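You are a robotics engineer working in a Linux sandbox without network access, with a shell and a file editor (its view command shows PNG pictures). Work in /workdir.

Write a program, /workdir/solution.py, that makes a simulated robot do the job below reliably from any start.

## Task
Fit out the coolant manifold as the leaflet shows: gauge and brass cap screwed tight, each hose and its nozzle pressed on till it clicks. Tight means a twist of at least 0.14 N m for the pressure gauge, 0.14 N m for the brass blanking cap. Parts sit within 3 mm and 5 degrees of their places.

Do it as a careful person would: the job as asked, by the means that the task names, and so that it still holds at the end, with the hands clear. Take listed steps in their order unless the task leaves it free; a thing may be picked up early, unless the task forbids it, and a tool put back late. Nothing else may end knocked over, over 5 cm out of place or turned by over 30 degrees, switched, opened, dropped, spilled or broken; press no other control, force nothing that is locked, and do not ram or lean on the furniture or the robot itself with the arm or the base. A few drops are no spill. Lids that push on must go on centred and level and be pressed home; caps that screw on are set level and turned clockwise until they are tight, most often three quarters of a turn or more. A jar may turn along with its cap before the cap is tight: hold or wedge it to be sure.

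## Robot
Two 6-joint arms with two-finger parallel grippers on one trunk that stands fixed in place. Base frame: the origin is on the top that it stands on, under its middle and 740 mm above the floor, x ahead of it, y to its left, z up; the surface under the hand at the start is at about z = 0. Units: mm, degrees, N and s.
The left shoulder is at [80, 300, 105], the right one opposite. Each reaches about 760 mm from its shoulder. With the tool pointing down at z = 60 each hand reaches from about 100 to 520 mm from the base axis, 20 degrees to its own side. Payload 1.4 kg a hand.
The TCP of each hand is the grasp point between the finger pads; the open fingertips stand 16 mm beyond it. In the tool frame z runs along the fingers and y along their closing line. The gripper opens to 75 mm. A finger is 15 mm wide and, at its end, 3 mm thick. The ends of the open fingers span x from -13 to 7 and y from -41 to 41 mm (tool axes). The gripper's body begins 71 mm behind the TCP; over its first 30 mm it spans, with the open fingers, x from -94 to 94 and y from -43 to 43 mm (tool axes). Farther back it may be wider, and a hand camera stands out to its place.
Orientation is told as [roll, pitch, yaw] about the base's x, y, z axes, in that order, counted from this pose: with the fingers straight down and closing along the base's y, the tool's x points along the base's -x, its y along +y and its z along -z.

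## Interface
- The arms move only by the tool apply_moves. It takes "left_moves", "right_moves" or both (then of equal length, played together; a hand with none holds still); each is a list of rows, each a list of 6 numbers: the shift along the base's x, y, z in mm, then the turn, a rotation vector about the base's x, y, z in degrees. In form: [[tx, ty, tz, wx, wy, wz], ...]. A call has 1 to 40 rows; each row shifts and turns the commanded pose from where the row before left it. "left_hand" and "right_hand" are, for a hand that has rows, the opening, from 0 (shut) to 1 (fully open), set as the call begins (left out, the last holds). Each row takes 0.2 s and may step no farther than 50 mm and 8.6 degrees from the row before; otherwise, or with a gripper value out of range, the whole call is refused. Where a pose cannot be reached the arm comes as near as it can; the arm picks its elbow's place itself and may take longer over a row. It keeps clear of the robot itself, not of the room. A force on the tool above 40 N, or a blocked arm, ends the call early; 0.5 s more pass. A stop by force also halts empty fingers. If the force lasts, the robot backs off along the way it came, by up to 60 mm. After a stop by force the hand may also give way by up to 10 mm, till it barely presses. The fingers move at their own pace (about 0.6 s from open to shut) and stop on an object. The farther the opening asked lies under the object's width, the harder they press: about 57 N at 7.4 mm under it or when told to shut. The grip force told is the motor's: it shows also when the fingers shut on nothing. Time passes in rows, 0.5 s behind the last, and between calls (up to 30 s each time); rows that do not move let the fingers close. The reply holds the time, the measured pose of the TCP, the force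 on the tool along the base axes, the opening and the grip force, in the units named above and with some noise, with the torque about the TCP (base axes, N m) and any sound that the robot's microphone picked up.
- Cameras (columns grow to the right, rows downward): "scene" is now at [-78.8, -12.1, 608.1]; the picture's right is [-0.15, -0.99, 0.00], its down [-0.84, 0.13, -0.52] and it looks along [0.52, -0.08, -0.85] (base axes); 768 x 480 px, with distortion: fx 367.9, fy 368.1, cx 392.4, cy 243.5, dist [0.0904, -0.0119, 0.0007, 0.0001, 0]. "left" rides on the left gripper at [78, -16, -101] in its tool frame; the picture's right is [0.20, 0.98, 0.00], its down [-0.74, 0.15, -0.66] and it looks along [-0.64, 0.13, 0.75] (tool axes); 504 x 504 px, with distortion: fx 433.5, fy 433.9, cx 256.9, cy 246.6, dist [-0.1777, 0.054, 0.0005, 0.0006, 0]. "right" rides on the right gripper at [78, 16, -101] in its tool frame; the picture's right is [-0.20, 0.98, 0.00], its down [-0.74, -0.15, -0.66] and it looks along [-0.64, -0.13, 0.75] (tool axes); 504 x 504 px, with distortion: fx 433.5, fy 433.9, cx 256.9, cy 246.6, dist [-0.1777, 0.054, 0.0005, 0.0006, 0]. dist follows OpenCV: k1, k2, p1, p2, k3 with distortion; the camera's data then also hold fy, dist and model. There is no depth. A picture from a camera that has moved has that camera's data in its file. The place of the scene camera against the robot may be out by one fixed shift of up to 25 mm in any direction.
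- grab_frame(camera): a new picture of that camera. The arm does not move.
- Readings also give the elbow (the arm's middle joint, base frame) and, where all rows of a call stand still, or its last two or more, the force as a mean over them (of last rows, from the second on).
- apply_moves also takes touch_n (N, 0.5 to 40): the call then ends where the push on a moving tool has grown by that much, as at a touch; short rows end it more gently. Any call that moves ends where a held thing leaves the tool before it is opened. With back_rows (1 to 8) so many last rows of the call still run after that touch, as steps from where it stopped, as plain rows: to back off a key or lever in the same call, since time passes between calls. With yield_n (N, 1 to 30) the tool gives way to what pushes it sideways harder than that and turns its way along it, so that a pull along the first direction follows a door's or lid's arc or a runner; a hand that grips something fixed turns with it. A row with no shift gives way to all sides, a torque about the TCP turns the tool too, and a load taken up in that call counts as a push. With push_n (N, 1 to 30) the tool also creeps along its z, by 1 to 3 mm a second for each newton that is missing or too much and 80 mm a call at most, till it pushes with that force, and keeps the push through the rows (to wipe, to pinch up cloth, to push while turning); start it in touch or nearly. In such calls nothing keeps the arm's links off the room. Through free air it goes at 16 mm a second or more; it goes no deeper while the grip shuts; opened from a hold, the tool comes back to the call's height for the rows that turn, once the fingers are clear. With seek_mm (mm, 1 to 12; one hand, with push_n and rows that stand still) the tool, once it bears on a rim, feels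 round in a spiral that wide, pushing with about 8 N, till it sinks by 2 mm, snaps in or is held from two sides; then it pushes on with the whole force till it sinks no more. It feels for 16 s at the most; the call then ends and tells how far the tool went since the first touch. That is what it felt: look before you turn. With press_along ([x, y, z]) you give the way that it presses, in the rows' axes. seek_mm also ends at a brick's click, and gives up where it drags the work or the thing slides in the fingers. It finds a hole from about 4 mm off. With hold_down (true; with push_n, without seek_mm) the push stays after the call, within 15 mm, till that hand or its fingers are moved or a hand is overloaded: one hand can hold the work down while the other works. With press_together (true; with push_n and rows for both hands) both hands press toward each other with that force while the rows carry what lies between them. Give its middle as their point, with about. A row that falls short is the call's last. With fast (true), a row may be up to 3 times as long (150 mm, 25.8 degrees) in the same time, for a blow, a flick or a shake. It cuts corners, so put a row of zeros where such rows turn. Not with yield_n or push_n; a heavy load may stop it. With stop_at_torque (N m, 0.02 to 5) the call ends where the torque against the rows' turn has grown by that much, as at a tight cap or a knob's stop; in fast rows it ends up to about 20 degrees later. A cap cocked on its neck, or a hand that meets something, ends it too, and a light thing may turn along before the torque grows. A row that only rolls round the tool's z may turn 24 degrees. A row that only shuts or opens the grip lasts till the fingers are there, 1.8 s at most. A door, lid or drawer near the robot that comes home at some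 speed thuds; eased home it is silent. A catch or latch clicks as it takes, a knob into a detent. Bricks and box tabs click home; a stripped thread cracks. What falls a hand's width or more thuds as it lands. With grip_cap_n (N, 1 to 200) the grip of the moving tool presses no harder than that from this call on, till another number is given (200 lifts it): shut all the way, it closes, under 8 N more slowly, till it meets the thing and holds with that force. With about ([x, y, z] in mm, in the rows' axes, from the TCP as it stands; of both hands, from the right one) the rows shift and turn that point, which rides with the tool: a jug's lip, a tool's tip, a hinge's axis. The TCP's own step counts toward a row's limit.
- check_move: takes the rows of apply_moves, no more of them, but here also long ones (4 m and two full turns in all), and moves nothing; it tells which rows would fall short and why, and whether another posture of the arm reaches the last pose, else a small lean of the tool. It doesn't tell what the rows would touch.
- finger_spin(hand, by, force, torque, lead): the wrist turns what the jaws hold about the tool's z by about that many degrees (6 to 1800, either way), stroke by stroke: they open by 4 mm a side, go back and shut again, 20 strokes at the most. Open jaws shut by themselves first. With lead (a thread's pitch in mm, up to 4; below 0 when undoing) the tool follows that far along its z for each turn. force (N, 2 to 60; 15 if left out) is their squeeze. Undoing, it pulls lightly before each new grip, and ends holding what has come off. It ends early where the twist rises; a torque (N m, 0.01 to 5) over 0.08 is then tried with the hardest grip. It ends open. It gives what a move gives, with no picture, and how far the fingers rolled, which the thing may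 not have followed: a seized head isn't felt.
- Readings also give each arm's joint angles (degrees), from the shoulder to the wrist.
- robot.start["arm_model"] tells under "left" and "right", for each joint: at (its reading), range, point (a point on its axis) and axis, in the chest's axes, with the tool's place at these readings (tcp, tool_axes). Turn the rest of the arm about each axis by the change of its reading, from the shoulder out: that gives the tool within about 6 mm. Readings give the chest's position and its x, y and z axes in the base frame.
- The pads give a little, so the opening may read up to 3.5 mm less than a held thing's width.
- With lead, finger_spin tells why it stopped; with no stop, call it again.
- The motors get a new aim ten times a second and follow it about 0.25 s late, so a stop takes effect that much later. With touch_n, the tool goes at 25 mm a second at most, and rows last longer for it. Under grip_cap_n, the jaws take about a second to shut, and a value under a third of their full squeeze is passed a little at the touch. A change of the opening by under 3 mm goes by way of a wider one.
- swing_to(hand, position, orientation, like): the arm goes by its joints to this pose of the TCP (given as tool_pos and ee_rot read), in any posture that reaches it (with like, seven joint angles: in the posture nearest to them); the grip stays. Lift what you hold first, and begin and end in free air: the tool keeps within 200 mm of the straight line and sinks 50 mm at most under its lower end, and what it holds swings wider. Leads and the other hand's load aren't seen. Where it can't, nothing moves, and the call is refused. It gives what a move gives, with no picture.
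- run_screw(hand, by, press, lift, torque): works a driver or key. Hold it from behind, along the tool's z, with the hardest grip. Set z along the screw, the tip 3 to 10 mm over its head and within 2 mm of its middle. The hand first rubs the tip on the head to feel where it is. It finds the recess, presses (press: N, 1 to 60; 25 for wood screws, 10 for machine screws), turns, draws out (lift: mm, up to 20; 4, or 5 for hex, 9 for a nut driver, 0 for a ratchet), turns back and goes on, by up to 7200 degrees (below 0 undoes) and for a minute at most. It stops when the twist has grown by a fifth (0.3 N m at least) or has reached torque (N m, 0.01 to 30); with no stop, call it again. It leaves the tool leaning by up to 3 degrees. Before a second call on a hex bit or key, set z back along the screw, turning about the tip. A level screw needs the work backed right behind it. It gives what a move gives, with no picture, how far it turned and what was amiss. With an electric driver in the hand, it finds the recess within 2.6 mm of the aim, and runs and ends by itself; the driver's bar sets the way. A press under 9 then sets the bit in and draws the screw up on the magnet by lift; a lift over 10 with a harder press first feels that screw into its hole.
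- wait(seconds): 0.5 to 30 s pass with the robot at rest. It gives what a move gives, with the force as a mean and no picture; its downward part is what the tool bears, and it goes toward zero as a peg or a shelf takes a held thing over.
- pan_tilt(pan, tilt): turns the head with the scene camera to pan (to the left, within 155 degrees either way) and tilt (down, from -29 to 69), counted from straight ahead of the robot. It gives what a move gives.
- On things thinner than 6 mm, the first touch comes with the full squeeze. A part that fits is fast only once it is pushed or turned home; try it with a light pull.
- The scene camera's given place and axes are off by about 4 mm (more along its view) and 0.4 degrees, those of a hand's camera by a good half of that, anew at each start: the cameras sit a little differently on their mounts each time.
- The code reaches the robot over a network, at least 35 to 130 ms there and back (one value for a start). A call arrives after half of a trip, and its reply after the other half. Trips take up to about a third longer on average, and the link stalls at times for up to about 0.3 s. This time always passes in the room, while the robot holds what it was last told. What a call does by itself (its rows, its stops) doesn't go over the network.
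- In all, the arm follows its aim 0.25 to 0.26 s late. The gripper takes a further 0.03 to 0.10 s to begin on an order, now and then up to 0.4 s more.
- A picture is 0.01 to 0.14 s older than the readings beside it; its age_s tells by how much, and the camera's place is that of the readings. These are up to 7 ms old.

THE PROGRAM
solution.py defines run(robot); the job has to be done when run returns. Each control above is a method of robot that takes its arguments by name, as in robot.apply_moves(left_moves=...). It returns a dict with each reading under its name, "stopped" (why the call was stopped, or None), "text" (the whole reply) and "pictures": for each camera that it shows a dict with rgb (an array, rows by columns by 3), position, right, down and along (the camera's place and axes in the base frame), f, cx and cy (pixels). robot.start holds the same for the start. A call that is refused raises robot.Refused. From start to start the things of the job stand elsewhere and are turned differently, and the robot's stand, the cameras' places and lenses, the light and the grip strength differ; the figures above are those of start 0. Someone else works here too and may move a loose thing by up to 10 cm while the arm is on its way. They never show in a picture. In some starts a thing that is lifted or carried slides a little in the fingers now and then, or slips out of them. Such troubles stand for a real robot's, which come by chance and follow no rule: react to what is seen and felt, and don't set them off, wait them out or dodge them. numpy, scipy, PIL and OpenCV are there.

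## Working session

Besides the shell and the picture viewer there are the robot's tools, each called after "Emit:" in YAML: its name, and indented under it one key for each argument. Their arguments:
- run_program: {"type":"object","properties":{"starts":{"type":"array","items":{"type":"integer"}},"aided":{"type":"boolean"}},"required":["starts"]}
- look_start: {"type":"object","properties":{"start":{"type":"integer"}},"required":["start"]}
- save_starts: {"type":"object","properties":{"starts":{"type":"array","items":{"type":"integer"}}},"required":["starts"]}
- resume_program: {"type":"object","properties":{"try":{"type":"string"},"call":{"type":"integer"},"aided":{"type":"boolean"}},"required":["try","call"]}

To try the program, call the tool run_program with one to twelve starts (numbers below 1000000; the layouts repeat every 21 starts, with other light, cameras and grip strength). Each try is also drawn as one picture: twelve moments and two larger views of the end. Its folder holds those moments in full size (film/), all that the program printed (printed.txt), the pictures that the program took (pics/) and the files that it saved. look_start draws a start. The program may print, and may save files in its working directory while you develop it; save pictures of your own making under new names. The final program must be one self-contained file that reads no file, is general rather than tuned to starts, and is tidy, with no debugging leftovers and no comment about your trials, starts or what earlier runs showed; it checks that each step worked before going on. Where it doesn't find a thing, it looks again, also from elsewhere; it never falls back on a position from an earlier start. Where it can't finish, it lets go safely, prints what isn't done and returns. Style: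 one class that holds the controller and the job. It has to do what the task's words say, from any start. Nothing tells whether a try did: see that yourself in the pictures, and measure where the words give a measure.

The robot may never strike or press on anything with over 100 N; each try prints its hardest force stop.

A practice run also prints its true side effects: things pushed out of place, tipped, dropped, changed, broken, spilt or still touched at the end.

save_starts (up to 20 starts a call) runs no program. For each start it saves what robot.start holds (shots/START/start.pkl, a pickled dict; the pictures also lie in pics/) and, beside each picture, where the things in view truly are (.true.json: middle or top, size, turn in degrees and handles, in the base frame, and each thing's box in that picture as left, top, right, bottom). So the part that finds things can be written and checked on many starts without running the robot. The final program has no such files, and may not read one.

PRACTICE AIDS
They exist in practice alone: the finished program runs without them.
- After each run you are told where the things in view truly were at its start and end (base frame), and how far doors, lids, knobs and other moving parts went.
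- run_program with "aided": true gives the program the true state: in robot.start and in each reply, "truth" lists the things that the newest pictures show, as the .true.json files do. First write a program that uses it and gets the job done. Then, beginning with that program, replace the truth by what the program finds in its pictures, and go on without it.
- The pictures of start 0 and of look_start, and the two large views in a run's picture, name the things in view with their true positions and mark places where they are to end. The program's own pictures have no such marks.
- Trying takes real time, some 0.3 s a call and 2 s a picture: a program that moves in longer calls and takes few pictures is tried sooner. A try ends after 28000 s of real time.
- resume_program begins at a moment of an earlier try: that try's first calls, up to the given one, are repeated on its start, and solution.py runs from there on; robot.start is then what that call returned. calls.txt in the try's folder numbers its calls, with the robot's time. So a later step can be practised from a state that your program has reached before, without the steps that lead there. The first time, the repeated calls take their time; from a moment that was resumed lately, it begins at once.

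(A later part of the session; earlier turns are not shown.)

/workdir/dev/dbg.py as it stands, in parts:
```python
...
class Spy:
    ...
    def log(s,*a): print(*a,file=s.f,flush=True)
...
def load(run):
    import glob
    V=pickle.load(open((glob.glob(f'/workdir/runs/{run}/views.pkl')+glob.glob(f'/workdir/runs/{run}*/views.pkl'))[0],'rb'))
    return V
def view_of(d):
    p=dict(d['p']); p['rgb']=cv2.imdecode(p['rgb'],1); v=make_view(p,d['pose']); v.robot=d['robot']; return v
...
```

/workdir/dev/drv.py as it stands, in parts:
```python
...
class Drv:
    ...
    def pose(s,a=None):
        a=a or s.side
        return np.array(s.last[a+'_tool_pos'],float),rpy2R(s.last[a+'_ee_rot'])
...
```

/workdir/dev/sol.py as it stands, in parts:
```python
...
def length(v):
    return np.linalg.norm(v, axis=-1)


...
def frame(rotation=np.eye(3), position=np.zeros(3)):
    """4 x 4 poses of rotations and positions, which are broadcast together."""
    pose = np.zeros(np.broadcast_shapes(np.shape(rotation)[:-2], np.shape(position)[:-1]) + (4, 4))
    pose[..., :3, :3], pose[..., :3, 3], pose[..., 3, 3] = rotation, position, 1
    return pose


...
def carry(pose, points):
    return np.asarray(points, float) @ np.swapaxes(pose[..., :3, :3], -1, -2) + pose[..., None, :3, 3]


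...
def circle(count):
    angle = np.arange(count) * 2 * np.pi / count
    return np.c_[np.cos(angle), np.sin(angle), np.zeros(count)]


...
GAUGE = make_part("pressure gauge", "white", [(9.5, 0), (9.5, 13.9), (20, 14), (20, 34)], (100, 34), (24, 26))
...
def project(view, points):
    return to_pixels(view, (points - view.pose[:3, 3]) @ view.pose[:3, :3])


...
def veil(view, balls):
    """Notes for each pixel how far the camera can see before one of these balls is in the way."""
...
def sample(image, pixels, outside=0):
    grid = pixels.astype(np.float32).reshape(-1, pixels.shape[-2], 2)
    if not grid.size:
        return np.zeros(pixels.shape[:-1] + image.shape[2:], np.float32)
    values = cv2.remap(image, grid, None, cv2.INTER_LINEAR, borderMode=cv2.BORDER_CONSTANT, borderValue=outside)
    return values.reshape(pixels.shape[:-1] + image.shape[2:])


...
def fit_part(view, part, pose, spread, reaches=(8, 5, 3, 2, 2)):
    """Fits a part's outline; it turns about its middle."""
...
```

Emit:
run_program:
  starts: [12,13,14,17,19,5,0,1,4,6]
  aided: true

```text
start 12: the program ran to its end; ended at 897 s after 607 calls; force stops 0; side effects: none; picture: runs/031_start12/film.png
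truly, at the start (base frame, mm): pressure gauge middle [173.0, -213.0, 17.0], turned 75.0 degrees; brass blanking cap middle [354.0, -356.0, 13.0], turned -81.0 degrees; long coolant hose middle [403.0, -13.0, 63.0], turned -90.0 degrees; medium coolant hose middle [349.0, -13.0, 49.0], turned -90.0 degrees; short coolant hose middle [242.0, -209.0, 25.0], turned 88.0 degrees; needle nozzle middle [419.0, -203.0, 20.0], turned -172.0 degrees; shower nozzle middle [258.0, -503.0, 16.0], turned -48.0 degrees; yellow collet middle [419.0, 182.0, 23.0], turned -90.0 degrees; blue collet middle [363.0, 182.0, 23.0], turned -90.0 degrees; blue collet middle [307.0, 182.0, 23.0], turned -90.0 degrees; knurled collet nut middle [255.0, 289.0, 11.0], turned -90.0 degrees; nozzle peg board middle [339.0, -412.0, 9.0], turned -89.0 degrees; knurled collet nut middle [255.0, 363.0, 11.0], turned -90.0 degrees; ball stylus middle [419.0, 128.0, 47.0], turned -90.0 degrees; spot drill middle [363.0, 128.0, 43.0], turned -90.0 degrees; collet block middle [335.0, 155.0, 9.0], turned -90.0 degrees
truly, at the end (base frame, mm): pressure gauge middle [340.0, -120.0, 51.0], turned -155.0 degrees; brass blanking cap middle [340.0, -320.0, 42.0], turned -166.0 degrees; long coolant hose middle [340.0, -220.0, 89.0], turned -90.0 degrees; medium coolant hose middle [340.0, -178.0, 75.0], turned -101.0 degrees; short coolant hose middle [340.0, -262.0, 61.0], turned -172.0 degrees; needle nozzle middle [340.0, -220.0, 154.0], turned -171.0 degrees; shower nozzle middle [340.0, -178.0, 122.0], turned 151.0 degrees; wide nozzle middle [340.0, -262.0, 92.0], turned -83.0 degrees; coolant manifold leaflet middle [590.0, -250.0, 133.0], turned -82.0 degrees; blue collet middle [307.0, 182.0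, 23.0], turned -90.0 degrees; blue collet middle [363.0, 182.0, 23.0], turned -90.0 degrees; knurled collet nut middle [255.0, 289.0, 11.0], turned -90.0 degrees; spot drill middle [363.0, 128.0, 43.0], turned -90.0 degrees; edge finder middle [251.0, 128.0, 45.0], turned -90.0 degrees; knurled collet nut middle [255.0, 363.0, 11.0], turned -90.0 degrees; engraving point middle [307.0, 128.0, 42.0], turned -90.0 degrees
The manifold is fitted out.

start 13: the program ran to its end; ended at 850 s after 577 calls; force stops 0; side effects: none; picture: runs/031_start13/film.png
truly, at the start (base frame, mm): pressure gauge middle [306.0, -220.0, 17.0], turned 111.0 degrees; brass blanking cap middle [129.0, 13.0, 8.0], turned -8.0 degrees; long coolant hose middle [382.0, 121.0, 63.0], turned -90.0 degrees; medium coolant hose middle [328.0, 121.0, 49.0], turned -90.0 degrees; short coolant hose middle [365.0, -121.0, 25.0], turned -54.0 degrees; needle nozzle middle [285.0, -233.0, 6.0], turned 134.0 degrees; shower nozzle middle [250.0, -393.0, 16.0], turned 27.0 degrees; wide nozzle middle [322.0, -286.0, 24.0], turned -40.0 degrees; ball stylus middle [319.0, 228.0, 47.0], turned -90.0 degrees; yellow collet middle [319.0, 282.0, 23.0], turned -90.0 degrees; spot drill middle [263.0, 228.0, 43.0], turned -90.0 degrees; blue collet middle [263.0, 282.0, 23.0], turned -90.0 degrees; hose peg board middle [301.0, 121.0, 9.0], turned -90.0 degrees; nozzle peg board middle [268.0, -306.0, 9.0], turned -91.0 degrees; coolant manifold leaflet middle [508.0, -156.0, 133.0], turned -92.0 degrees; collet block middle [235.0, 255.0, 9.0], turned -90.0 degrees
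truly, at the end (base frame, mm): pressure gauge middle [240.0, -20.0, 51.0], turned 111.0 degrees; brass blanking cap middle [240.0, -220.0, 42.0], turned -147.0 degrees; long coolant hose middle [240.0, -120.0, 89.0], turned -90.0 degrees; medium coolant hose middle [240.0, -78.0, 75.0], turned -142.0 degrees; short coolant hose middle [240.0, -162.0, 61.0], turned 86.0 degrees; needle nozzle middle [240.0, -120.0, 154.0], turned -122.0 degrees; shower nozzle middle [240.0, -78.0, 122.0], turned -163.0 degrees; wide nozzle middle [240.0, -162.0, 92.0], turned 59.0 degrees; ball stylus middle [319.0, 228.0, 47.0], turned -90.0 degrees; spot drill middle [263.0, 228.0, 43.0], turned -90.0 degrees; yellow collet middle [319.0, 282.0, 23.0], turned -90.0 degrees; blue collet middle [263.0, 282.0, 23.0], turned -90.0 degrees; coolant manifold leaflet middle [508.0, -156.0, 133.0], turned -92.0 degrees; engraving point middle [207.0, 228.0, 42.0], turned -90.0 degrees; tool holder leaflet middle [489.0, 500.0, 133.0], turned -90.0 degrees; blue collet middle [207.0, 282.0, 23.0], turned -90.0 degrees
Setback in fit: it slipped out of the fingers
The manifold is fitted out.

start 14: the program ran to its end; ended at 4886 s after 2466 calls; force stops 0; side effects: none; picture: runs/031_start14/film.png
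truly, at the start (base frame, mm): pressure gauge middle [433.0, -264.0, 17.0], turned 11.0 degrees; brass blanking cap middle [172.0, -329.0, 8.0], turned -42.0 degrees; long coolant hose middle [366.0, -28.0, 63.0], turned -118.0 degrees; medium coolant hose middle [319.0, -3.0, 49.0], turned -118.0 degrees; short coolant hose middle [423.0, -161.0, 25.0], turned 123.0 degrees; needle nozzle middle [223.0, -220.0, 20.0], turned 109.0 degrees; shower nozzle middle [284.0, -318.0, 16.0], turned 69.0 degrees; wide nozzle middle [249.0, -117.0, 14.0], turned 86.0 degrees; yellow collet middle [419.0, 182.0, 23.0], turned -90.0 degrees; blue collet middle [363.0, 182.0, 23.0], turned -90.0 degrees; blue collet middle [307.0, 182.0, 23.0], turned -90.0 degrees; coolant manifold leaflet middle [574.0, -293.0, 133.0], turned -91.0 degrees; knurled collet nut middle [255.0, 289.0, 11.0], turned -90.0 degrees; nozzle peg board middle [340.0, -425.0, 9.0], turned -90.0 degrees; ball stylus middle [419.0, 128.0, 47.0], turned -90.0 degrees; knurled collet nut middle [255.0, 363.0, 11.0], turned -90.0 degrees
truly, at the end (base frame, mm): pressure gauge middle [340.0, -120.0, 51.0], turned 130.0 degrees; brass blanking cap middle [340.0, -320.0, 42.0], turned 127.0 degrees; long coolant hose middle [340.0, -220.0, 89.0], turned -177.0 degrees; medium coolant hose middle [340.0, -178.0, 75.0], turned -38.0 degrees; short coolant hose middle [340.0, -262.0, 61.0], turned -108.0 degrees; needle nozzle middle [341.0, -220.0, 154.0], turned 158.0 degrees; shower nozzle middle [340.0, -178.0, 122.0], turned 170.0 degrees; wide nozzle middle [340.0, -262.0, 92.0], turned 176.0 degrees; coolant manifold leaflet middle [574.0, -293.0, 133.0], turned -91.0 degrees; blue collet middle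 [363.0, 182.0, 23.0], turned -90.0 degrees; blue collet middle [307.0, 182.0, 23.0], turned -90.0 degrees; spot drill middle [363.0, 128.0, 43.0], turned -90.0 degrees; knurled collet nut middle [255.0, 289.0, 11.0], turned -90.0 degrees; edge finder middle [251.0, 128.0, 45.0], turned -90.0 degrees; engraving point middle [307.0, 128.0, 42.0], turned -90.0 degrees; yellow collet middle [419.0, 182.0, 23.0], turned -90.0 degrees
Setback in fit: it did not stay on
Setback in fit: it is not to be found
Setback in fit: it is not to be found
Setback in fit: it is not where it was
Setback in fit: it is not to be found
Setback in fit: it is not to be found
Setback in fit: no hand can get at it
Setback in fit: no hand can get at it
Setback in fit: no hand can get at it
Setback in fit: no hand can get at it
Setback in fit: no hand can get at it
Setback in fit: no hand can get at it
Setback in fit: it is not to be found
Setback in fit: it is not where it was
Setback in fit: it is not where it was
Setback in fit: it is not where it was
Not done: pressure gauge not fitted

start 17: the program ran to its end; ended at 4169 s after 2257 calls; force stops 0; side effects: none; picture: runs/031_start17/film.png
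truly, at the start (base frame, mm): pressure gauge middle [311.0, 330.0, 17.0], turned -108.0 degrees; brass blanking cap middle [233.0, 277.0, 8.0], turned 93.0 degrees; long coolant hose middle [520.0, 325.0, 63.0], turned -121.0 degrees; medium coolant hose middle [474.0, 353.0, 49.0], turned -121.0 degrees; short coolant hose middle [237.0, 374.0, 25.0], turned -166.0 degrees; needle nozzle middle [389.0, 164.0, 20.0], turned -169.0 degrees; shower nozzle middle [149.0, 178.0, 16.0], turned -125.0 degrees; wide nozzle middle [-8.0, 196.0, 14.0], turned 106.0 degrees; hose peg board middle [451.0, 367.0, 9.0], turned -121.0 degrees; spot drill middle [559.0, 400.0, 43.0], turned -135.0 degrees; edge finder middle [480.0, 479.0, 45.0], turned -135.0 degrees; ball stylus middle [599.0, 360.0, 47.0], turned -135.0 degrees; collet block middle [559.0, 438.0, 9.0], turned -135.0 degrees; blue collet middle [558.0, 477.0, 23.0], turned -135.0 degrees; yellow collet middle [518.0, 517.0, 23.0], turned -135.0 degrees; coolant manifold leaflet middle [471.0, 23.0, 133.0], turned -133.0 degrees
truly, at the end (base frame, mm): pressure gauge middle [368.0, 240.0, 51.0], turned 33.0 degrees; brass blanking cap middle [226.0, 99.0, 42.0], turned 14.0 degrees; long coolant hose middle [297.0, 170.0, 89.0], turned 178.0 degrees; medium coolant hose middle [327.0, 199.0, 75.0], turned -151.0 degrees; short coolant hose middle [267.0, 140.0, 61.0], turned 156.0 degrees; needle nozzle middle [297.0, 170.0, 154.0], turned -78.0 degrees; shower nozzle middle [327.0, 199.0, 122.0], turned -104.0 degrees; wide nozzle middle [267.0, 140.0, 92.0], turned 38.0 degrees
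Setback in fit: it did not stay on
Setback in fit: it is not where it was
Setback in fit: it is not to be found
Setback in fit: it is not to be found
Setback in fit: it is not to be found
Setback in fit: it is not to be found
Setback in fetch: it is not where it was
Setback in fetch: it is not where it was
Setback in fit: it is not where it was
Setback in fit: no hand can get at it
Setback in fit: no hand can get at it
Setback in fit: it is not where it was
Setback in fit: no hand can get at it
Setback in fit: no hand can get at it
Setback in fit: it is not where it was
Setback in fit: it is not where it was
Setback in fit: it is not where it was
Setback in fit: it is not where it was
Not done: pressure gauge not fitted

start 19: the program ran to its end; ended at 865 s after 582 calls; force stops 0; side effects: none; picture: runs/031_start19/film.png
truly, at the start (base frame, mm): pressure gauge middle [448.0, -122.0, 17.0], turned -130.0 degrees; brass blanking cap middle [378.0, -71.0, 8.0], turned -121.0 degrees; long coolant hose middle [520.0, 93.0, 63.0], turned -88.0 degrees; medium coolant hose middle [466.0, 91.0, 49.0], turned -88.0 degrees; short coolant hose middle [283.0, -195.0, 8.0], turned 85.0 degrees; needle nozzle middle [350.0, -411.0, 20.0], turned 42.0 degrees; shower nozzle middle [211.0, -192.0, 16.0], turned -92.0 degrees; wide nozzle middle [264.0, -348.0, 24.0], turned 39.0 degrees; yellow collet middle [419.0, 282.0, 23.0], turned -90.0 degrees; blue collet middle [363.0, 282.0, 23.0], turned -90.0 degrees; ball stylus middle [419.0, 228.0, 47.0], turned -90.0 degrees; spot drill middle [363.0, 228.0, 43.0], turned -90.0 degrees; blue collet middle [307.0, 282.0, 23.0], turned -90.0 degrees; collet block middle [335.0, 255.0, 9.0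], turned -90.0 degrees; engraving point middle [307.0, 228.0, 42.0], turned -90.0 degrees; yellow collet middle [251.0, 282.0, 23.0], turned -90.0 degrees
truly, at the end (base frame, mm): pressure gauge middle [340.0, -20.0, 51.0], turned -90.0 degrees; brass blanking cap middle [340.0, -220.0, 42.0], turned -162.0 degrees; long coolant hose middle [340.0, -120.0, 89.0], turned -89.0 degrees; medium coolant hose middle [340.0, -78.0, 75.0], turned -119.0 degrees; short coolant hose middle [340.0, -162.0, 61.0], turned -37.0 degrees; needle nozzle middle [340.0, -120.0, 154.0], turned 152.0 degrees; shower nozzle middle [340.0, -78.0, 122.0], turned -33.0 degrees; wide nozzle middle [340.0, -162.0, 92.0], turned -169.0 degrees; spot drill middle [363.0, 228.0, 43.0], turned -90.0 degrees; edge finder middle [251.0, 228.0, 45.0], turned -90.0 degrees; engraving point middle [307.0, 228.0, 42.0], turned -90.0 degrees; ball stylus middle [419.0, 228.0, 47.0], turned -90.0 degrees; blue collet middle [363.0, 282.0, 23.0], turned -90.0 degrees; blue collet middle [307.0, 282.0, 23.0], turned -90.0 degrees; nozzle peg board middle [251.0, -340.0, 9.0], turned -97.0 degrees; yellow collet middle [419.0, 282.0, 23.0], turned -90.0 degrees
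The manifold is fitted out.

start 5: the program ran to its end; ended at 920 s after 566 calls; force stops 0; side effects: none; picture: runs/031_start5/film.png
truly, at the start (base frame, mm): pressure gauge middle [89.0, -47.0, 17.0], turned 144.0 degrees; brass blanking cap middle [119.0, -108.0, 8.0], turned -84.0 degrees; long coolant hose middle [374.0, -33.0, 63.0], turned -89.0 degrees; medium coolant hose middle [320.0, -34.0, 49.0], turned -89.0 degrees; short coolant hose middle [443.0, 69.0, 25.0], turned 100.0 degrees; needle nozzle middle [359.0, -113.0, 20.0], turned 88.0 degrees; shower nozzle middle [371.0, -352.0, 16.0], turned 122.0 degrees; wide nozzle middle [348.0, -188.0, 14.0], turned 2.0 degrees; coolant manifold leaflet middle [540.0, -238.0, 133.0], turned -84.0 degrees; yellow collet middle [369.0, 182.0, 23.0], turned -90.0 degrees; tool holder leaflet middle [539.0, 400.0, 133.0], turned -90.0 degrees; blue collet middle [313.0, 182.0, 23.0], turned -90.0 degrees; ball stylus middle [369.0, 128.0, 47.0], turned -90.0 degrees; spot drill middle [313.0, 128.0, 43.0], turned -90.0 degrees; blue collet middle [257.0, 182.0, 23.0], turned -90.0 degrees; nozzle peg board middle [290.0, -425.0, 9.0], turned -90.0 degrees
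truly, at the end (base frame, mm): pressure gauge middle [290.0, -120.0, 51.0], turned -86.0 degrees; brass blanking cap middle [290.0, -320.0, 42.0], turned -45.0 degrees; long coolant hose middle [290.0, -220.0, 89.0], turned -90.0 degrees; medium coolant hose middle [290.0, -178.0, 75.0], turned -159.0 degrees; short coolant hose middle [290.0, -262.0, 61.0], turned 120.0 degrees; needle nozzle middle [290.0, -220.0, 154.0], turned 178.0 degrees; shower nozzle middle [290.0, -178.0, 122.0], turned -150.0 degrees; wide nozzle middle [290.0, -262.0, 92.0], turned 150.0 degrees; tool holder leaflet middle [539.0, 400.0, 133.0], turned -90.0 degrees; blue collet middle [313.0, 182.0, 23.0], turned -90.0 degrees; yellow collet middle [369.0, 182.0, 23.0], turned -90.0 degrees; ball stylus middle [369.0, 128.0, 47.0], turned -90.0 degrees; spot drill middle [313.0, 128.0, 43.0], turned -90.0 degrees; blue collet middle [257.0, 182.0, 23.0], turned -90.0 degrees; coolant manifold leaflet middle [540.0, -238.0, 133.0], turned -84.0 degrees; engraving point middle [257.0, 128.0, 42.0], turned -90.0 degrees
Setback in fit: it is not where it was
The manifold is fitted out.

start 0: the program ran to its end; ended at 733 s after 492 calls; force stops 0; side effects: none; picture: runs/031_start0/film.png
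truly, at the start (base frame, mm): pressure gauge middle [188.0, -225.0, 17.0], turned 12.0 degrees; brass blanking cap middle [420.0, -483.0, 8.0], turned -177.0 degrees; long coolant hose middle [432.0, 16.0, 63.0], turned -67.0 degrees; medium coolant hose middle [383.0, -5.0, 49.0], turned -67.0 degrees; short coolant hose middle [399.0, -161.0, 25.0], turned 22.0 degrees; needle nozzle middle [420.0, -353.0, 20.0], turned 165.0 degrees; shower nozzle middle [306.0, -199.0, 16.0], turned 20.0 degrees; wide nozzle middle [198.0, -289.0, 14.0], turned 86.0 degrees; yellow collet middle [419.0, 182.0, 23.0], turned -90.0 degrees; blue collet middle [363.0, 182.0, 23.0], turned -90.0 degrees; blue collet middle [307.0, 182.0, 23.0], turned -90.0 degrees; knurled collet nut middle [255.0, 289.0, 11.0], turned -90.0 degrees; nozzle peg board middle [340.0, -425.0, 9.0], turned -90.0 degrees; ball stylus middle [419.0, 128.0, 47.0], turned -90.0 degrees; spot drill middle [363.0, 128.0, 43.0], turned -90.0 degrees; collet block middle [335.0, 155.0, 9.0], turned -90.0 degrees
truly, at the end (base frame, mm): pressure gauge middle [340.0, -120.0, 51.0], turned 82.0 degrees; brass blanking cap middle [340.0, -320.0, 42.0], turned 153.0 degrees; long coolant hose middle [340.0, -220.0, 89.0], turned -68.0 degrees; medium coolant hose middle [340.0, -178.0, 75.0], turned -97.0 degrees; short coolant hose middle [340.0, -262.0, 61.0], turned 171.0 degrees; needle nozzle middle [340.0, -220.0, 154.0], turned 125.0 degrees; shower nozzle middle [340.0, -178.0, 122.0], turned -22.0 degrees; wide nozzle middle [340.0, -262.0, 92.0], turned -114.0 degrees; blue collet middle [307.0, 182.0, 23.0], turned -90.0 degrees; blue collet middle [363.0, 182.0, 23.0], turned -90.0 degrees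; spot drill middle [363.0, 128.0, 43.0], turned -90.0 degrees; edge finder middle [251.0, 128.0, 45.0], turned -90.0 degrees; knurled collet nut middle [255.0, 289.0, 11.0], turned -90.0 degrees; engraving point middle [307.0, 128.0, 42.0], turned -90.0 degrees; yellow collet middle [251.0, 182.0, 23.0], turned -90.0 degrees; yellow collet middle [419.0, 182.0, 23.0], turned -90.0 degrees
The manifold is fitted out.

start 1: the program ran to its end; ended at 1379 s after 892 calls; force stops 0; side effects: none; picture: runs/031_start1/film.png
truly, at the start (base frame, mm): pressure gauge middle [187.0, -47.0, 17.0], turned -102.0 degrees; brass blanking cap middle [419.0, -242.0, 8.0], turned -146.0 degrees; long coolant hose middle [424.0, -58.0, 63.0], turned -103.0 degrees; medium coolant hose middle [371.0, -46.0, 49.0], turned -103.0 degrees; short coolant hose middle [132.0, -12.0, 25.0], turned -122.0 degrees; needle nozzle middle [427.0, -303.0, 20.0], turned 18.0 degrees; wide nozzle middle [298.0, -221.0, 14.0], turned 149.0 degrees; yellow collet middle [419.0, 182.0, 23.0], turned -90.0 degrees; blue collet middle [363.0, 182.0, 23.0], turned -90.0 degrees; blue collet middle [307.0, 182.0, 23.0], turned -90.0 degrees; knurled collet nut middle [255.0, 289.0, 11.0], turned -90.0 degrees; nozzle peg board middle [340.0, -425.0, 9.0], turned -90.0 degrees; ball stylus middle [419.0, 128.0, 47.0], turned -90.0 degrees; knurled collet nut middle [255.0, 363.0, 11.0], turned -90.0 degrees; spot drill middle [363.0, 128.0, 43.0], turned -90.0 degrees; collet block middle [335.0, 155.0, 9.0], turned -90.0 degrees
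truly, at the end (base frame, mm): pressure gauge middle [340.0, -120.0, 51.0], turned -24.0 degrees; brass blanking cap middle [340.0, -320.0, 42.0], turned -80.0 degrees; long coolant hose middle [340.0, -220.0, 89.0], turned -103.0 degrees; medium coolant hose middle [340.0, -178.0, 75.0], turned -103.0 degrees; short coolant hose middle [340.0, -262.0, 61.0], turned -171.0 degrees; needle nozzle middle [340.0, -220.0, 154.0], turned -71.0 degrees; shower nozzle middle [340.0, -178.0, 122.0], turned -131.0 degrees; wide nozzle middle [340.0, -262.0, 92.0], turned 128.0 degrees; coolant manifold leaflet middle [592.0, -241.0, 133.0], turned -87.0 degrees; blue collet middle [363.0, 182.0, 23.0], turned -90.0 degrees; blue collet middle [307.0, 182.0, 23.0], turned -90.0 degrees; spot drill middle [363.0, 128.0, 43.0], turned -90.0 degrees; knurled collet nut middle [255.0, 289.0, 11.0], turned -90.0 degrees; nozzle peg board middle [340.0, -425.0, 9.0], turned -90.0 degrees; edge finder middle [251.0, 128.0, 45.0], turned -90.0 degrees; yellow collet middle [419.0, 182.0, 23.0], turned -90.0 degrees
Setback in fit: it slipped out of the fingers
Setback in fit: no hand can get at it
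Setback in fit: it slipped out of the fingers
Setback in fit: it slipped out of the fingers
Setback in fit: no free way
The manifold is fitted out.

start 4: the program ran to its end; ended at 1762 s after 1091 calls; force stops 0; side effects: none; picture: runs/031_start4/film.png
truly, at the start (base frame, mm): pressure gauge middle [458.0, 69.0, 17.0], turned -95.0 degrees; brass blanking cap middle [412.0, -292.0, 8.0], turned -34.0 degrees; long coolant hose middle [331.0, -26.0, 63.0], turned -70.0 degrees; medium coolant hose middle [280.0, -44.0, 49.0], turned -70.0 degrees; short coolant hose middle [348.0, -165.0, 25.0], turned 158.0 degrees; needle nozzle middle [231.0, -263.0, 20.0], turned -151.0 degrees; wide nozzle middle [125.0, -270.0, 14.0], turned 105.0 degrees; yellow collet middle [369.0, 182.0, 23.0], turned -90.0 degrees; coolant manifold leaflet middle [557.0, -260.0, 133.0], turned -94.0 degrees; blue collet middle [313.0, 182.0, 23.0], turned -90.0 degrees; tool holder leaflet middle [539.0, 400.0, 133.0], turned -90.0 degrees; ball stylus middle [369.0, 128.0, 47.0], turned -90.0 degrees; spot drill middle [313.0, 128.0, 43.0], turned -90.0 degrees; blue collet middle [257.0, 182.0, 23.0], turned -90.0 degrees; nozzle peg board middle [290.0, -425.0, 9.0], turned -90.0 degrees; collet block middle [285.0, 155.0, 9.0], turned -90.0 degrees
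truly, at the end (base frame, mm): pressure gauge middle [290.0, -120.0, 51.0], turned -135.0 degrees; brass blanking cap middle [290.0, -320.0, 42.0], turned -135.0 degrees; long coolant hose middle [290.0, -220.0, 89.0], turned -129.0 degrees; medium coolant hose middle [290.0, -178.0, 75.0], turned -139.0 degrees; short coolant hose middle [290.0, -262.0, 61.0], turned -52.0 degrees; needle nozzle middle [290.0, -220.0, 154.0], turned -123.0 degrees; shower nozzle middle [290.0, -178.0, 122.0], turned -152.0 degrees; wide nozzle middle [290.0, -262.0, 92.0], turned 15.0 degrees; tool holder leaflet middle [539.0, 400.0, 133.0], turned -90.0 degrees; blue collet middle [313.0, 182.0, 23.0], turned -90.0 degrees; yellow collet middle [369.0, 182.0, 23.0], turned -90.0 degrees; ball stylus middle [369.0, 128.0, 47.0], turned -90.0 degrees; spot drill middle [313.0, 128.0, 43.0], turned -90.0 degrees; coolant manifold leaflet middle [557.0, -260.0, 133.0], turned -94.0 degrees; blue collet middle [257.0, 182.0, 23.0], turned -90.0 degrees; engraving point middle [257.0, 128.0, 42.0], turned -90.0 degrees
Setback in fit: it is not where it was
Setback in fit: it is not where it was
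Setback in fit: it is not where it was
Setback in fit: it is not where it was
Setback in fit: it is not where it was
Setback in fit: it is not where it was
Setback in fit: it does not go on its nipple
Setback in fit: it did not stay on
Setback in fit: it is not where it was
Setback in fit: it is not where it was
Not done: pressure gauge not fitted

start 6: the program ran to its end; ended at 874 s after 589 calls; force stops 0; side effects: none; picture: runs/031_start6/film.png
truly, at the start (base frame, mm): pressure gauge middle [445.0, -71.0, 17.0], turned -3.0 degrees; long coolant hose middle [305.0, -44.0, 63.0], turned -73.0 degrees; medium coolant hose middle [254.0, -60.0, 49.0], turned -73.0 degrees; short coolant hose middle [247.0, -154.0, 25.0], turned 8.0 degrees; shower nozzle middle [232.0, -255.0, 16.0], turned -50.0 degrees; wide nozzle middle [279.0, -343.0, 14.0], turned -128.0 degrees; yellow collet middle [419.0, 182.0, 23.0], turned -90.0 degrees; blue collet middle [363.0, 182.0, 23.0], turned -90.0 degrees; blue collet middle [307.0, 182.0, 23.0], turned -90.0 degrees; knurled collet nut middle [255.0, 289.0, 11.0], turned -90.0 degrees; nozzle peg board middle [340.0, -425.0, 9.0], turned -90.0 degrees; ball stylus middle [419.0, 128.0, 47.0], turned -90.0 degrees; spot drill middle [363.0, 128.0, 43.0], turned -90.0 degrees; knurled collet nut middle [255.0, 363.0, 11.0], turned -90.0 degrees; collet block middle [335.0, 155.0, 9.0], turned -90.0 degrees; yellow collet middle [251.0, 182.0, 23.0], turned -90.0 degrees
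truly, at the end (base frame, mm): pressure gauge middle [340.0, -120.0, 51.0], turned 86.0 degrees; brass blanking cap middle [340.0, -320.0, 42.0], turned -136.0 degrees; long coolant hose middle [340.0, -220.0, 89.0], turned -132.0 degrees; medium coolant hose middle [340.0, -178.0, 75.0], turned -135.0 degrees; short coolant hose middle [340.0, -262.0, 61.0], turned 98.0 degrees; needle nozzle middle [340.0, -220.0, 154.0], turned -76.0 degrees; shower nozzle middle [340.0, -178.0, 122.0], turned -39.0 degrees; wide nozzle middle [340.0, -262.0, 92.0], turned -98.0 degrees; blue collet middle [363.0, 182.0, 23.0], turned -90.0 degrees; blue collet middle [307.0, 182.0, 23.0], turned -90.0 degrees; spot drill middle [363.0, 128.0, 43.0], turned -90.0 degrees; knurled collet nut middle [255.0, 289.0, 11.0], turned -90.0 degrees; edge finder middle [251.0, 128.0, 45.0], turned -90.0 degrees; yellow collet middle [419.0, 182.0, 23.0], turned -90.0 degrees; engraving point middle [307.0, 128.0, 42.0], turned -90.0 degrees; ball stylus middle [419.0, 128.0, 47.0], turned -90.0 degrees
Setback in fit: it is not where it was
The manifold is fitted out.
```

```bash
cd /workdir; grep -H "pressure gauge" runs/031_*/log.txt runs/029_*/log.txt| grep -E "PRESENT|GONE" | cut -c1-150; cat dev/vw.py; cat dev/sum.sh
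```

```text
runs/031_start0/log.txt:PRESENT pressure gauge 1 0.96 [0. 0.] ('true', [340.0, -120.0, 51.0], 0, 82.0)
runs/031_start0/log.txt:PRESENT pressure gauge 3 0.98 [0. 0.] ('true', [340.0, -120.0, 51.0], 0, 82.0)
runs/031_start1/log.txt:PRESENT pressure gauge 1 0.72 [0. 0.] ('true', [340.0, -120.0, 51.0], 0, -24.0)
runs/031_start1/log.txt:PRESENT pressure gauge 3 0.98 [0. 0.] ('true', [340.0, -120.0, 51.0], 0, -24.0)
runs/031_start12/log.txt:PRESENT pressure gauge 1 0.76 [0. 0.] ('true', [340.0, -120.0, 51.0], 0, -155.0)
runs/031_start12/log.txt:PRESENT pressure gauge 3 0.99 [0. 0.] ('true', [340.0, -120.0, 51.0], 0, -155.0)
runs/031_start13/log.txt:PRESENT pressure gauge 1 0.87 [0. 0.] ('true', [240.0, -20.0, 51.0], 0, 111.0)
runs/031_start13/log.txt:PRESENT pressure gauge 3 0.98 [0. 0.] ('true', [240.0, -20.0, 51.0], 0, 111.0)
runs/031_start14/log.txt:GONE pressure gauge 1 0.05 [0. 0.] ('true', [340.0, -120.0, 51.0], 0, 130.0)
runs/031_start14/log.txt:PRESENT pressure gauge 2 0.89 [0. 0.] ('true', [340.0, -120.0, 51.0], 0, 130.0)
runs/031_start14/log.txt:PRESENT pressure gauge 2 0.92 [0. 0.] ('true', [340.0, -120.0, 51.0], 0, 130.0)
runs/031_start14/log.txt:PRESENT pressure gauge 2 0.84 [0. 0.] ('true', [340.0, -120.0, 51.0], 0, 130.0)
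runs/031_start17/log.txt:GONE pressure gauge 1 0.21 [0. 0.] ('true', [368.0, 240.0, 51.0], 0, 33.0)
runs/031_start17/log.txt:PRESENT pressure gauge 2 0.86 [0. 0.] ('true', [368.0, 240.0, 51.0], 0, 33.0)
runs/031_start17/log.txt:PRESENT pressure gauge 2 0.93 [0. 0.] ('true', [368.0, 240.0, 51.0], 0, 33.0)
runs/031_start17/log.txt:PRESENT pressure gauge 2 0.83 [0. 0.] ('true', [368.0, 240.0, 51.0], 0, 33.0)
runs/031_start17/log.txt:PRESENT pressure gauge 2 0.94 [0. 0.] ('true', [368.0, 240.0, 51.0], 0, 33.0)
runs/031_start17/log.txt:PRESENT pressure gauge 2 0.94 [0. 0.] ('true', [368.0, 240.0, 51.0], 0, 33.0)
runs/031_start19/log.txt:PRESENT pressure gauge 1 0.86 [0. 0.] ('true', [340.0, -20.0, 51.0], 0, -90.0)
runs/031_start19/log.txt:PRESENT pressure gauge 3 0.98 [0. 0.] ('true', [340.0, -20.0, 51.0], 0, -90.0)
runs/031_start4/log.txt:GONE pressure gauge 1 0.21 [0. 0.] ('true', [290.0, -120.0, 51.0], 0, -135.0)
runs/031_start4/log.txt:PRESENT pressure gauge 2 0.78 [0. 0.] ('true', [290.0, -120.0, 51.0], 0, -135.0)
runs/031_start4/log.txt:PRESENT pressure gauge 2 0.95 [0. 0.] ('true', [290.0, -120.0, 51.0], 0, -135.0)
runs/031_start5/log.txt:PRESENT pressure gauge 1 0.53 [0. 0.] ('true', [290.0, -120.0, 51.0], 0, -86.0)
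runs/031_start5/log.txt:PRESENT pressure gauge 3 0.97 [0. 0.] ('true', [290.0, -120.0, 51.0], 0, -86.0)
runs/031_start6/log.txt:PRESENT pressure gauge 1 0.90 [0. 0.] ('true', [340.0, -120.0, 51.0], 0, 86.0)
runs/031_start6/log.txt:PRESENT pressure gauge 3 0.97 [0. 0.] ('true', [340.0, -120.0, 51.0], 0, 86.0)
runs/029_start10/log.txt:PRESENT pressure gauge 1 0.97 [0. 0.] ('true', [340.0, -120.0, 51.0], 0, 123.0)
runs/029_start10/log.txt:PRESENT pressure gauge 3 0.99 [0. 0.] ('true', [340.0, -120.0, 51.0], 0, 123.0)
runs/029_start14/log.txt:PRESENT pressure gauge 1 0.56 [0. 0.] ('true', [340.0, -120.0, 51.0], 0, -170.0)
runs/029_start14/log.txt:PRESENT pressure gauge 3 0.97 [0. 0.] ('true', [340.0, -120.0, 51.0], 0, -170.0)
runs/029_start14/log.txt:PRESENT pressure gauge 3 0.98 [0. 0.] ('true', [340.0, -120.0, 51.0], 0, -170.0)
runs/029_start14/log.txt:PRESENT pressure gauge 3 0.98 [0. 0.] ('true', [340.0, -120.0, 51.0], 0, -170.0)
runs/029_start14/log.txt:PRESENT pressure gauge 3 0.97 [0. 0.] ('true', [340.0, -120.0, 51.0], 0, -170.0)
runs/029_start14/log.txt:PRESENT pressure gauge 3 0.98 [0. 0.] ('true', [340.0, -120.0, 51.0], 0, -170.0)
runs/029_start15/log.txt:PRESENT pressure gauge 1 0.96 [0. 0.] ('true', [340.0, -120.0, 51.0], 0, -114.0)
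runs/029_start15/log.txt:PRESENT pressure gauge 3 0.99 [0. 0.] ('true', [340.0, -120.0, 51.0], 0, -114.0)
runs/029_start16/log.txt:PRESENT pressure gauge 1 0.96 [0. 0.] ('true', [340.0, -120.0, 51.0], 0, 43.0)
runs/029_start16/log.txt:PRESENT pressure gauge 3 0.98 [0. 0.] ('true', [340.0, -120.0, 51.0], 0, 43.0)
runs/029_start17/log.txt:PRESENT pressure gauge 1 0.53 [0. 0.] ('true', [368.0, 240.0, 51.0], 0, -8.0)
runs/029_start17/log.txt:PRESENT pressure gauge 3 0.97 [0. 0.] ('true', [368.0, 240.0, 51.0], 0, -8.0)
runs/029_start17/log.txt:PRESENT pressure gauge 3 0.96 [0. 0.] ('true', [368.0, 240.0, 51.0], 0, -8.0)
runs/029_start17/log.txt:PRESENT pressure gauge 3 0.97 [0. 0.] ('true', [368.0, 240.0, 51.0], 0, -8.0)
runs/029_start20/log.txt:PRESENT pressure gauge 1 0.86 [0. 0.] ('true', [340.0, -20.0, 51.0], 0, -81.0)
runs/029_start20/log.txt:PRESENT pressure gauge 3 0.98 [0. 0.] ('true', [340.0, -20.0, 51.0], 0, -81.0)
runs/029_start8/log.txt:PRESENT pressure gauge 1 0.96 [0. 0.] ('true', [340.0, -20.0, 51.0], 0, 111.0)
runs/029_start8/log.txt:PRESENT pressure gauge 3 0.98 [0. 0.] ('true', [340.0, -20.0, 51.0], 0, 111.0)
runs/029_start9/log.txt:PRESENT pressure gauge 1 0.92 [0. 0.] ('true', [340.0, -70.0, 51.0], 0, -11.0)
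runs/029_start9/log.txt:PRESENT pressure gauge 3 0.97 [0. 0.] ('true', [340.0, -70.0, 51.0], 0, -11.0)
runs/029_start9/log.txt:PRESENT pressure gauge 3 0.98 [0. 0.] ('true', [340.0, -70.0, 51.0], 0, -11.0)
"""vw.py RUN k1 k2 ... [-full]: views with the fits drawn in"""
from dbg import *
def draw(d,size=500,full=False,label=''):
    v=view_of(d); im=image(v); N=d['view'] if not full else d['view']
    hand=d['kind']!='scene'
    if N and not full:
        P=np.vstack([n[0] for n in N]); P=P[((P>0)&(P<504)).all(1)]; c=(P.min(0)+P.max(0))/2; h=max(np.ptp(P,axis=0).max()/2+15,60)
    else: c=np.array(im.shape[1::-1])/2; h=c.max()
    k=size/2/h*(-1 if hand else 1); A=np.array([[k,0,size/2-k*c[0]],[0,k,size/2-k*c[1]]])
    im=cv2.warpAffine(im,A,(size,size),flags=cv2.INTER_CUBIC if abs(k)>1 else cv2.INTER_AREA)
    for model,found in N[-2:]:
        for x in model@A[:,:2].T+A[:,2]: cv2.circle(im,tuple((x*4).round().astype(int)),4,(0,255,0),-1,cv2.LINE_AA,2)
        for x in found@A[:,:2].T+A[:,2]: cv2.circle(im,tuple((x*4).round().astype(int)),4,(255,0,255),-1,cv2.LINE_AA,2)
    cv2.putText(im,label,(4,18),0,.6,(0,255,255),2); return im
if __name__=='__main__':
    a=[x for x in sys.argv[1:] if x[0]!='-']; full='-full' in sys.argv; ims=[]
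    for x in a:
        if not x.isdigit() or len(x)==3 and x[0]=='0': V=load(x); continue
        ims.append(draw(V[int(x)],500 if len(a)<8 else 380,full,x))
    n=3 if len(a)<8 else 4
    while len(ims)%n and len(ims)>n: ims.append(0*ims[0])
    cv2.imwrite('/workdir/tmp/m.png',np.vstack([np.hstack(ims[i:i+n]) for i in range(0,len(ims),n)]))
# sum.sh RUN : short account of each try of a run
for d in /workdir/runs/$1*; do echo "#### $(basename $d) $(tail -1 $d/log.txt) slid $(grep -c SLID $d/log.txt)"; grep -h "SETBACK\|GONE\|Error\|REMOVAL\|leant\|force" $d/log.txt | sed "s/('true', //; s/ nozzle//; s/SETBACK Setback//; s/ t [0-9].* o / /" | cut -c1-130 | uniq -c | head -${2:-14}; grep -h "TIGHT" $d/log.txt | cut -d' ' -f3 | xargs echo turned; grep -h AXIS $d/log.txt | sed "s/('true', //; s/ nozzle//; s/AXIS //; s/\.0//g; s/, -*[0-9]*)$//" | tail -3 | xargs -d'\n' echo; tail -1 $d/printed.txt; done
```

```bash
cd /workdir; for s in 14 17 4 5; do grep -B3 -m1 -E "(GONE|PRESENT) pressure" runs/031_start$s/log.txt | cut -c1-170; done
```

```text
  296 r 1 {'right_hand': 0.77} t 424.9 p [-0.2 98.  69.5] up [-0.   0.1] F [-0.6 -0.2  0.2] M [-0.02, -0.01, 0.02] o 57.5 0.1 
  297 r 7  t 426.9 p [ 0.6 98.  97.6] F [ 0.2 -0.6  0.4] M [0.04, -0.03, 0.03] o 57.5 0.0 
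298 view 29 right - 
GONE pressure gauge 1 0.05 [0. 0.] ('true', [340.0, -120.0, 51.0], 0, 130.0)
  154 l 1 {'left_hand': 0.77} t 247.5 p [ 2.4 96.7 68.4] up [-0.1 -0.2] F [-1.4 -1.  -0.7] M [-0.02, -0.01, 0.05] o 57.8 0.0 
  155 l 7  t 249.5 p [ 3.3 97.  96.9] F [-0.1 -0.4  0.3] M [0.01, -0.02, 0.03] o 57.8 0.1 
156 view 16 left placed [-1.2  1.4 -0.2  0.4  0.1  0.1]
GONE pressure gauge 1 0.21 [0. 0.] ('true', [368.0, 240.0, 51.0], 0, 33.0)
  865 r 1 {'right_hand': 0.77} t 1353.8 p [ -0.9 101.   70.2] up [-0.   0.3] F [-1.3 -1.1 -0.9] M [0.02, 0.01, 0.01] o 57.6 0.0 
  866 r 7  t 1355.8 p [ -1.3 100.9  98.6] F [ 0.4  0.8 -0.7] M [0.0, -0.03, 0.02] o 57.6 0.1 
867 view 147 right - 
GONE pressure gauge 1 0.21 [0. 0.] ('true', [290.0, -120.0, 51.0], 0, -135.0)
  132 r 1 {'right_hand': 0.77} t 256.9 p [ 0.1 95.  69.5] up [0.3 0.3] F [-0.4  0.1 -0.8] M [-0.02, 0.03, 0.08] o 57.6 0.1 
  133 r 7  t 258.9 p [ 1.6 94.6 97.7] F [ 0.7  0.3 -0.6] M [0.0, -0.03, 0.04] o 57.6 0.0 
134 view 16 right - 
PRESENT pressure gauge 1 0.53 [0. 0.] ('true', [290.0, -120.0, 51.0], 0, -86.0)
```

```bash
cd /workdir/dev; python3 vw.py 031_start14 29 031_start17 16 031_start4 147 031_start5 16 -full
```

```text
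(no output)
```

View /workdir/tmp/m.png

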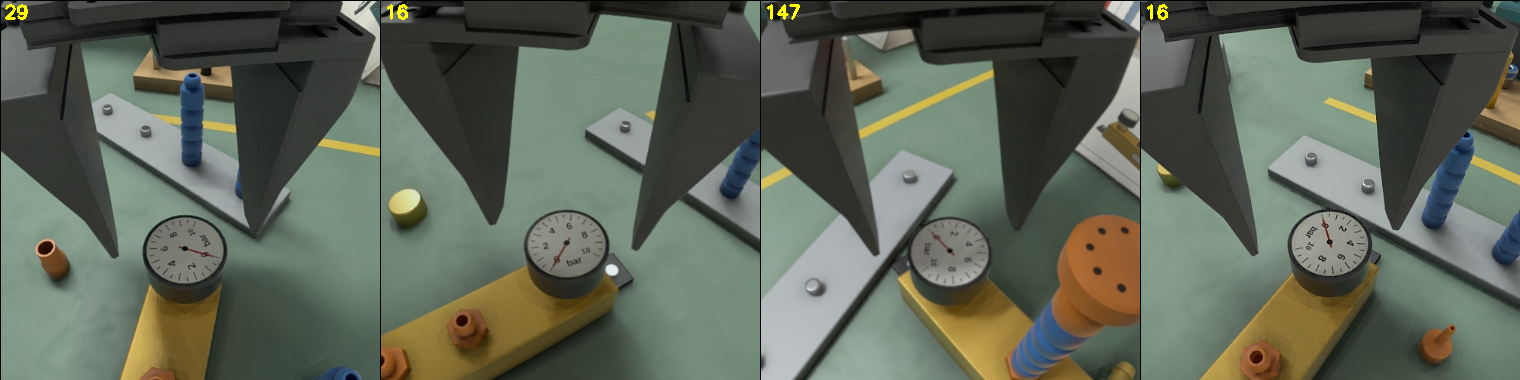

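```bash
cd /workdir/dev; cat > t40.py <<'E'
from dbg import *
import glob
rows=[]
for run in sorted(glob.glob('/workdir/runs/031_*'))+sorted(glob.glob('/workdir/runs/029_*')):
    V=load(os.path.basename(run)); out=[]
    for k,d in enumerate(V[:170]):
        if d['kind']=='scene': continue
        t=[t for t in d['truth'] if t['name']=='pressure gauge']
        if not t or t[0]['tilt']>5: continue
        c=carry(d['toworld'],[t[0]['centre']])[0]
        v=view_of(d); veil(v,v.robot)
        if length(c-v.pose[:3,3])>330: continue
        f=fit_part(v,GAUGE,frame(position=c-17*Z),(8,8,3,.5,.5,.5),(14,9,6,4,3,2))
        if f.share<.7 or f.good<30: continue
        P=project(v,carry(f.pose,np.vstack([r*circle(20)+34*Z for r in (6,9,12,15)]))); R=project(v,carry(f.pose,19*circle(30)+34*Z))
        if (P<0).any() or (P>503).any(): continue
        L=np.median(sample(v.maps['light'],P))+3; C=np.median(sample(v.maps['light'],R))+3
        rgb=np.median(sample(v.rgb,P),0)+5
        out.append((L,C,k,np.log(rgb[0]/rgb[1]),np.log(rgb[2]/rgb[1]),np.median(sample(v.maps['dial'],P))))
    out.sort(); print(os.path.basename(run),len(out),' | '.join('%.2f %.2f k%d r%.2f b%.2f w%.2f'%o for o in out[:3]),'|| median %.2f'%np.median([o[0] for o in out]))
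E
python3 t40.py; grep -B12 -m2 SETBACK ../runs/031_start4/log.txt | cut -c1-200
```

```text
031_start0 1 5.48 4.18 k84 r0.03 b-0.03 w1.00 || median 5.48
031_start1 10 5.21 4.45 k118 r0.02 b-0.04 w1.00 | 5.21 4.37 k120 r0.03 b-0.04 w1.00 | 5.26 4.06 k67 r0.01 b-0.05 w1.00 || median 5.28
031_start12 18 4.14 3.13 k15 r-0.02 b-0.10 w0.00 | 4.17 3.06 k16 r-0.02 b-0.10 w0.00 | 5.02 3.66 k8 r0.01 b-0.05 w1.00 || median 5.26
031_start13 25 4.35 3.26 k12 r-0.02 b-0.09 w0.00 | 4.38 3.40 k13 r-0.01 b-0.08 w0.00 | 4.51 3.48 k11 r0.00 b-0.08 w0.06 || median 5.34
031_start14 86 3.76 3.67 k103 r-0.07 b-0.07 w0.00 | 3.79 3.61 k88 r-0.07 b-0.04 w0.00 | 3.96 3.83 k138 r-0.09 b-0.13 w0.00 || median 5.02
031_start17 79 3.91 2.88 k15 r0.01 b-0.12 w0.00 | 3.94 2.86 k14 r-0.01 b-0.11 w0.00 | 3.98 3.72 k68 r-0.02 b-0.11 w0.00 || median 5.11
031_start19 4 5.18 4.21 k65 r0.00 b-0.06 w1.00 | 5.30 4.00 k2 r-0.01 b-0.06 w1.00 | 5.38 4.42 k58 r0.00 b-0.04 w1.00 || median 5.34
031_start4 25 4.25 3.30 k124 r0.32 b-0.08 w0.00 | 4.54 3.67 k123 r0.19 b-0.08 w0.01 | 4.57 3.71 k125 r0.01 b-0.06 w0.18 || median 5.19
031_start5 3 5.48 4.19 k65 r-0.00 b-0.05 w1.00 | 5.50 4.08 k98 r0.01 b-0.05 w1.00 | 5.58 4.01 k78 r0.01 b-0.05 w1.00 || median 5.50
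031_start6 39 4.35 3.21 k21 r-0.00 b-0.06 w0.00 | 4.36 3.15 k20 r0.05 b-0.06 w0.00 | 4.55 3.41 k19 r0.06 b-0.05 w0.17 || median 5.26
029_start10 29 4.38 3.92 k18 r0.02 b-0.07 w0.40 | 5.02 3.81 k38 r0.01 b-0.06 w1.00 | 5.06 3.88 k8 r0.02 b-0.05 w1.00 || median 5.26
029_start14 49 4.05 3.14 k76 r-0.02 b-0.07 w0.00 | 4.06 3.13 k75 r-0.01 b-0.08 w0.00 | 4.66 3.57 k77 r-0.00 b-0.07 w0.41 || median 5.36
029_start15 7 4.99 3.79 k2 r-0.02 b-0.07 w1.00 | 5.12 4.07 k12 r0.01 b-0.05 w1.00 | 5.29 4.14 k15 r-0.04 b-0.00 w1.00 || median 5.43
029_start16 23 4.18 3.39 k15 r0.03 b-0.07 w0.00 | 4.20 3.26 k14 r0.03 b-0.08 w0.00 | 5.07 3.57 k13 r0.00 b-0.04 w1.00 || median 5.35
029_start17 20 4.95 3.51 k98 r-0.00 b-0.06 w1.00 | 5.14 3.81 k145 r0.02 b-0.04 w1.00 | 5.20 3.59 k130 r-0.02 b-0.05 w1.00 || median 5.38
029_start20 29 4.20 3.14 k19 r-0.00 b-0.08 w0.00 | 4.27 3.34 k21 r-0.02 b-0.08 w0.00 | 4.29 3.45 k20 r-0.01 b-0.07 w0.00 || median 5.34
029_start8 30 4.46 3.27 k20 r-0.01 b-0.09 w0.00 | 4.84 3.55 k19 r-0.01 b-0.09 w0.83 | 4.85 3.64 k18 r-0.01 b-0.09 w0.88 || median 5.26
029_start9 3 5.26 4.43 k5 r0.01 b-0.02 w1.00 | 5.56 4.59 k53 r-0.02 b-0.01 w1.00 | 6.23 5.20 k52 r-0.07 b-0.02 w1.00 || median 5.56
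  42 r 17  t 91.6 p [153.6 283.9  65.4] F [-0.8  0.7  0.7] M [-0.06, 0.04, -0.02] o 58.1 0.0 
43 view 13 right - 
   grades share 1.00 match 0.40 shown 1.00 fill -0.16 |
   again [-6.  -1.5 -0.9 -0.3  1.   0. ] [170.1 286.8   0.6]
  44 r 3 {'touch_n': 9} t 93.4 p [158.7 280.8  45.3] F [-3.3 -3.  -0.5] M [0.02, -0.02, -0.06] o 58.1 0.1 
  45 r 1  t 94.2 p [159.4 282.   45.8] F [-1.3 -1.5 -0.7] M [0.01, -0.02, 0.04] o 58.1 0.0 
  46 r 1  t 95.0 p [159.3 282.   44.6] F [ 1.2  1.9 -0.2] M [0.03, -0.01, -0.01] o 58.1 0.0 
  47 r 1  t 95.9 p [157.3 280.7  43.4] F [3.7 4.3 0. ] M [-0.02, 0.02, -0.05] o 58.1 0.1 
  48 r 1  t 96.9 p [158.5 281.2  46.5] F [-3.9 -2.9 -0.5] M [0.05, -0.02, -0.06] o 58.1 0.0 
  49 r 1  t 97.7 p [158.1 283.8  50.1] F [-2.6 -2.1 -1.5] M [-0.01, -0.01, 0.02] o 58.1 0.1 
50 view 14 right - 
   grades share 1.00 match 0.19 shown 1.00 fill -0.59 | share 1.00 match 0.20 shown 1.00 fill -0.59 |
SETBACK Setback('it is not where it was')
--
   spot PRES(-88,-308|1.5) 13 cost 1.1 lean 0 h 26 0.8s
   spot PRES(-245,-275|1.5) 14 cost 1.1 lean 0 h 26 1.0s
   spot PRES(-163,-332|1.5) 13 cost 1.1 lean 0 h 26 0.8s
REMOVAL PRES(170,288|1.8) right 12 lean 27 h 26 to [-174.6 -257.5    0. ] 8.2s
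  59 r 1 {'right_hand': 0.77} t 121.6 p [111.1 245.5 115.1] F [-1.   0.5  1. ] M [-0.07, 0.01, 0.01] o 58.1 0.1 
  61 r 7  t 123.8 p [154.7 278.9  65.2] F [-0.4 -1.1  0.4] M [0.01, 0.03, 0.01] o 58.1 0.1 
62 view 17 right - 
   grades share 1.00 match 0.33 shown 1.00 fill -0.29 |
   again [-2.5  0.5 -0.3 -0.3  0.6  0. ] [167.5 288.6   0.8]
  63 r 3 {'touch_n': 9} t 125.3 p [156.2 284.3  47.9] F [-1.8 -2.4 -0.9] M [0.02, 0.0, 0.01] o 58.1 0.1 
64 view 18 right - 
   grades share 1.00 match 0.17 shown 1.00 fill -0.64 | share 1.00 match 0.17 shown 1.00 fill -0.65 |
SETBACK Setback('it is not where it was')
```

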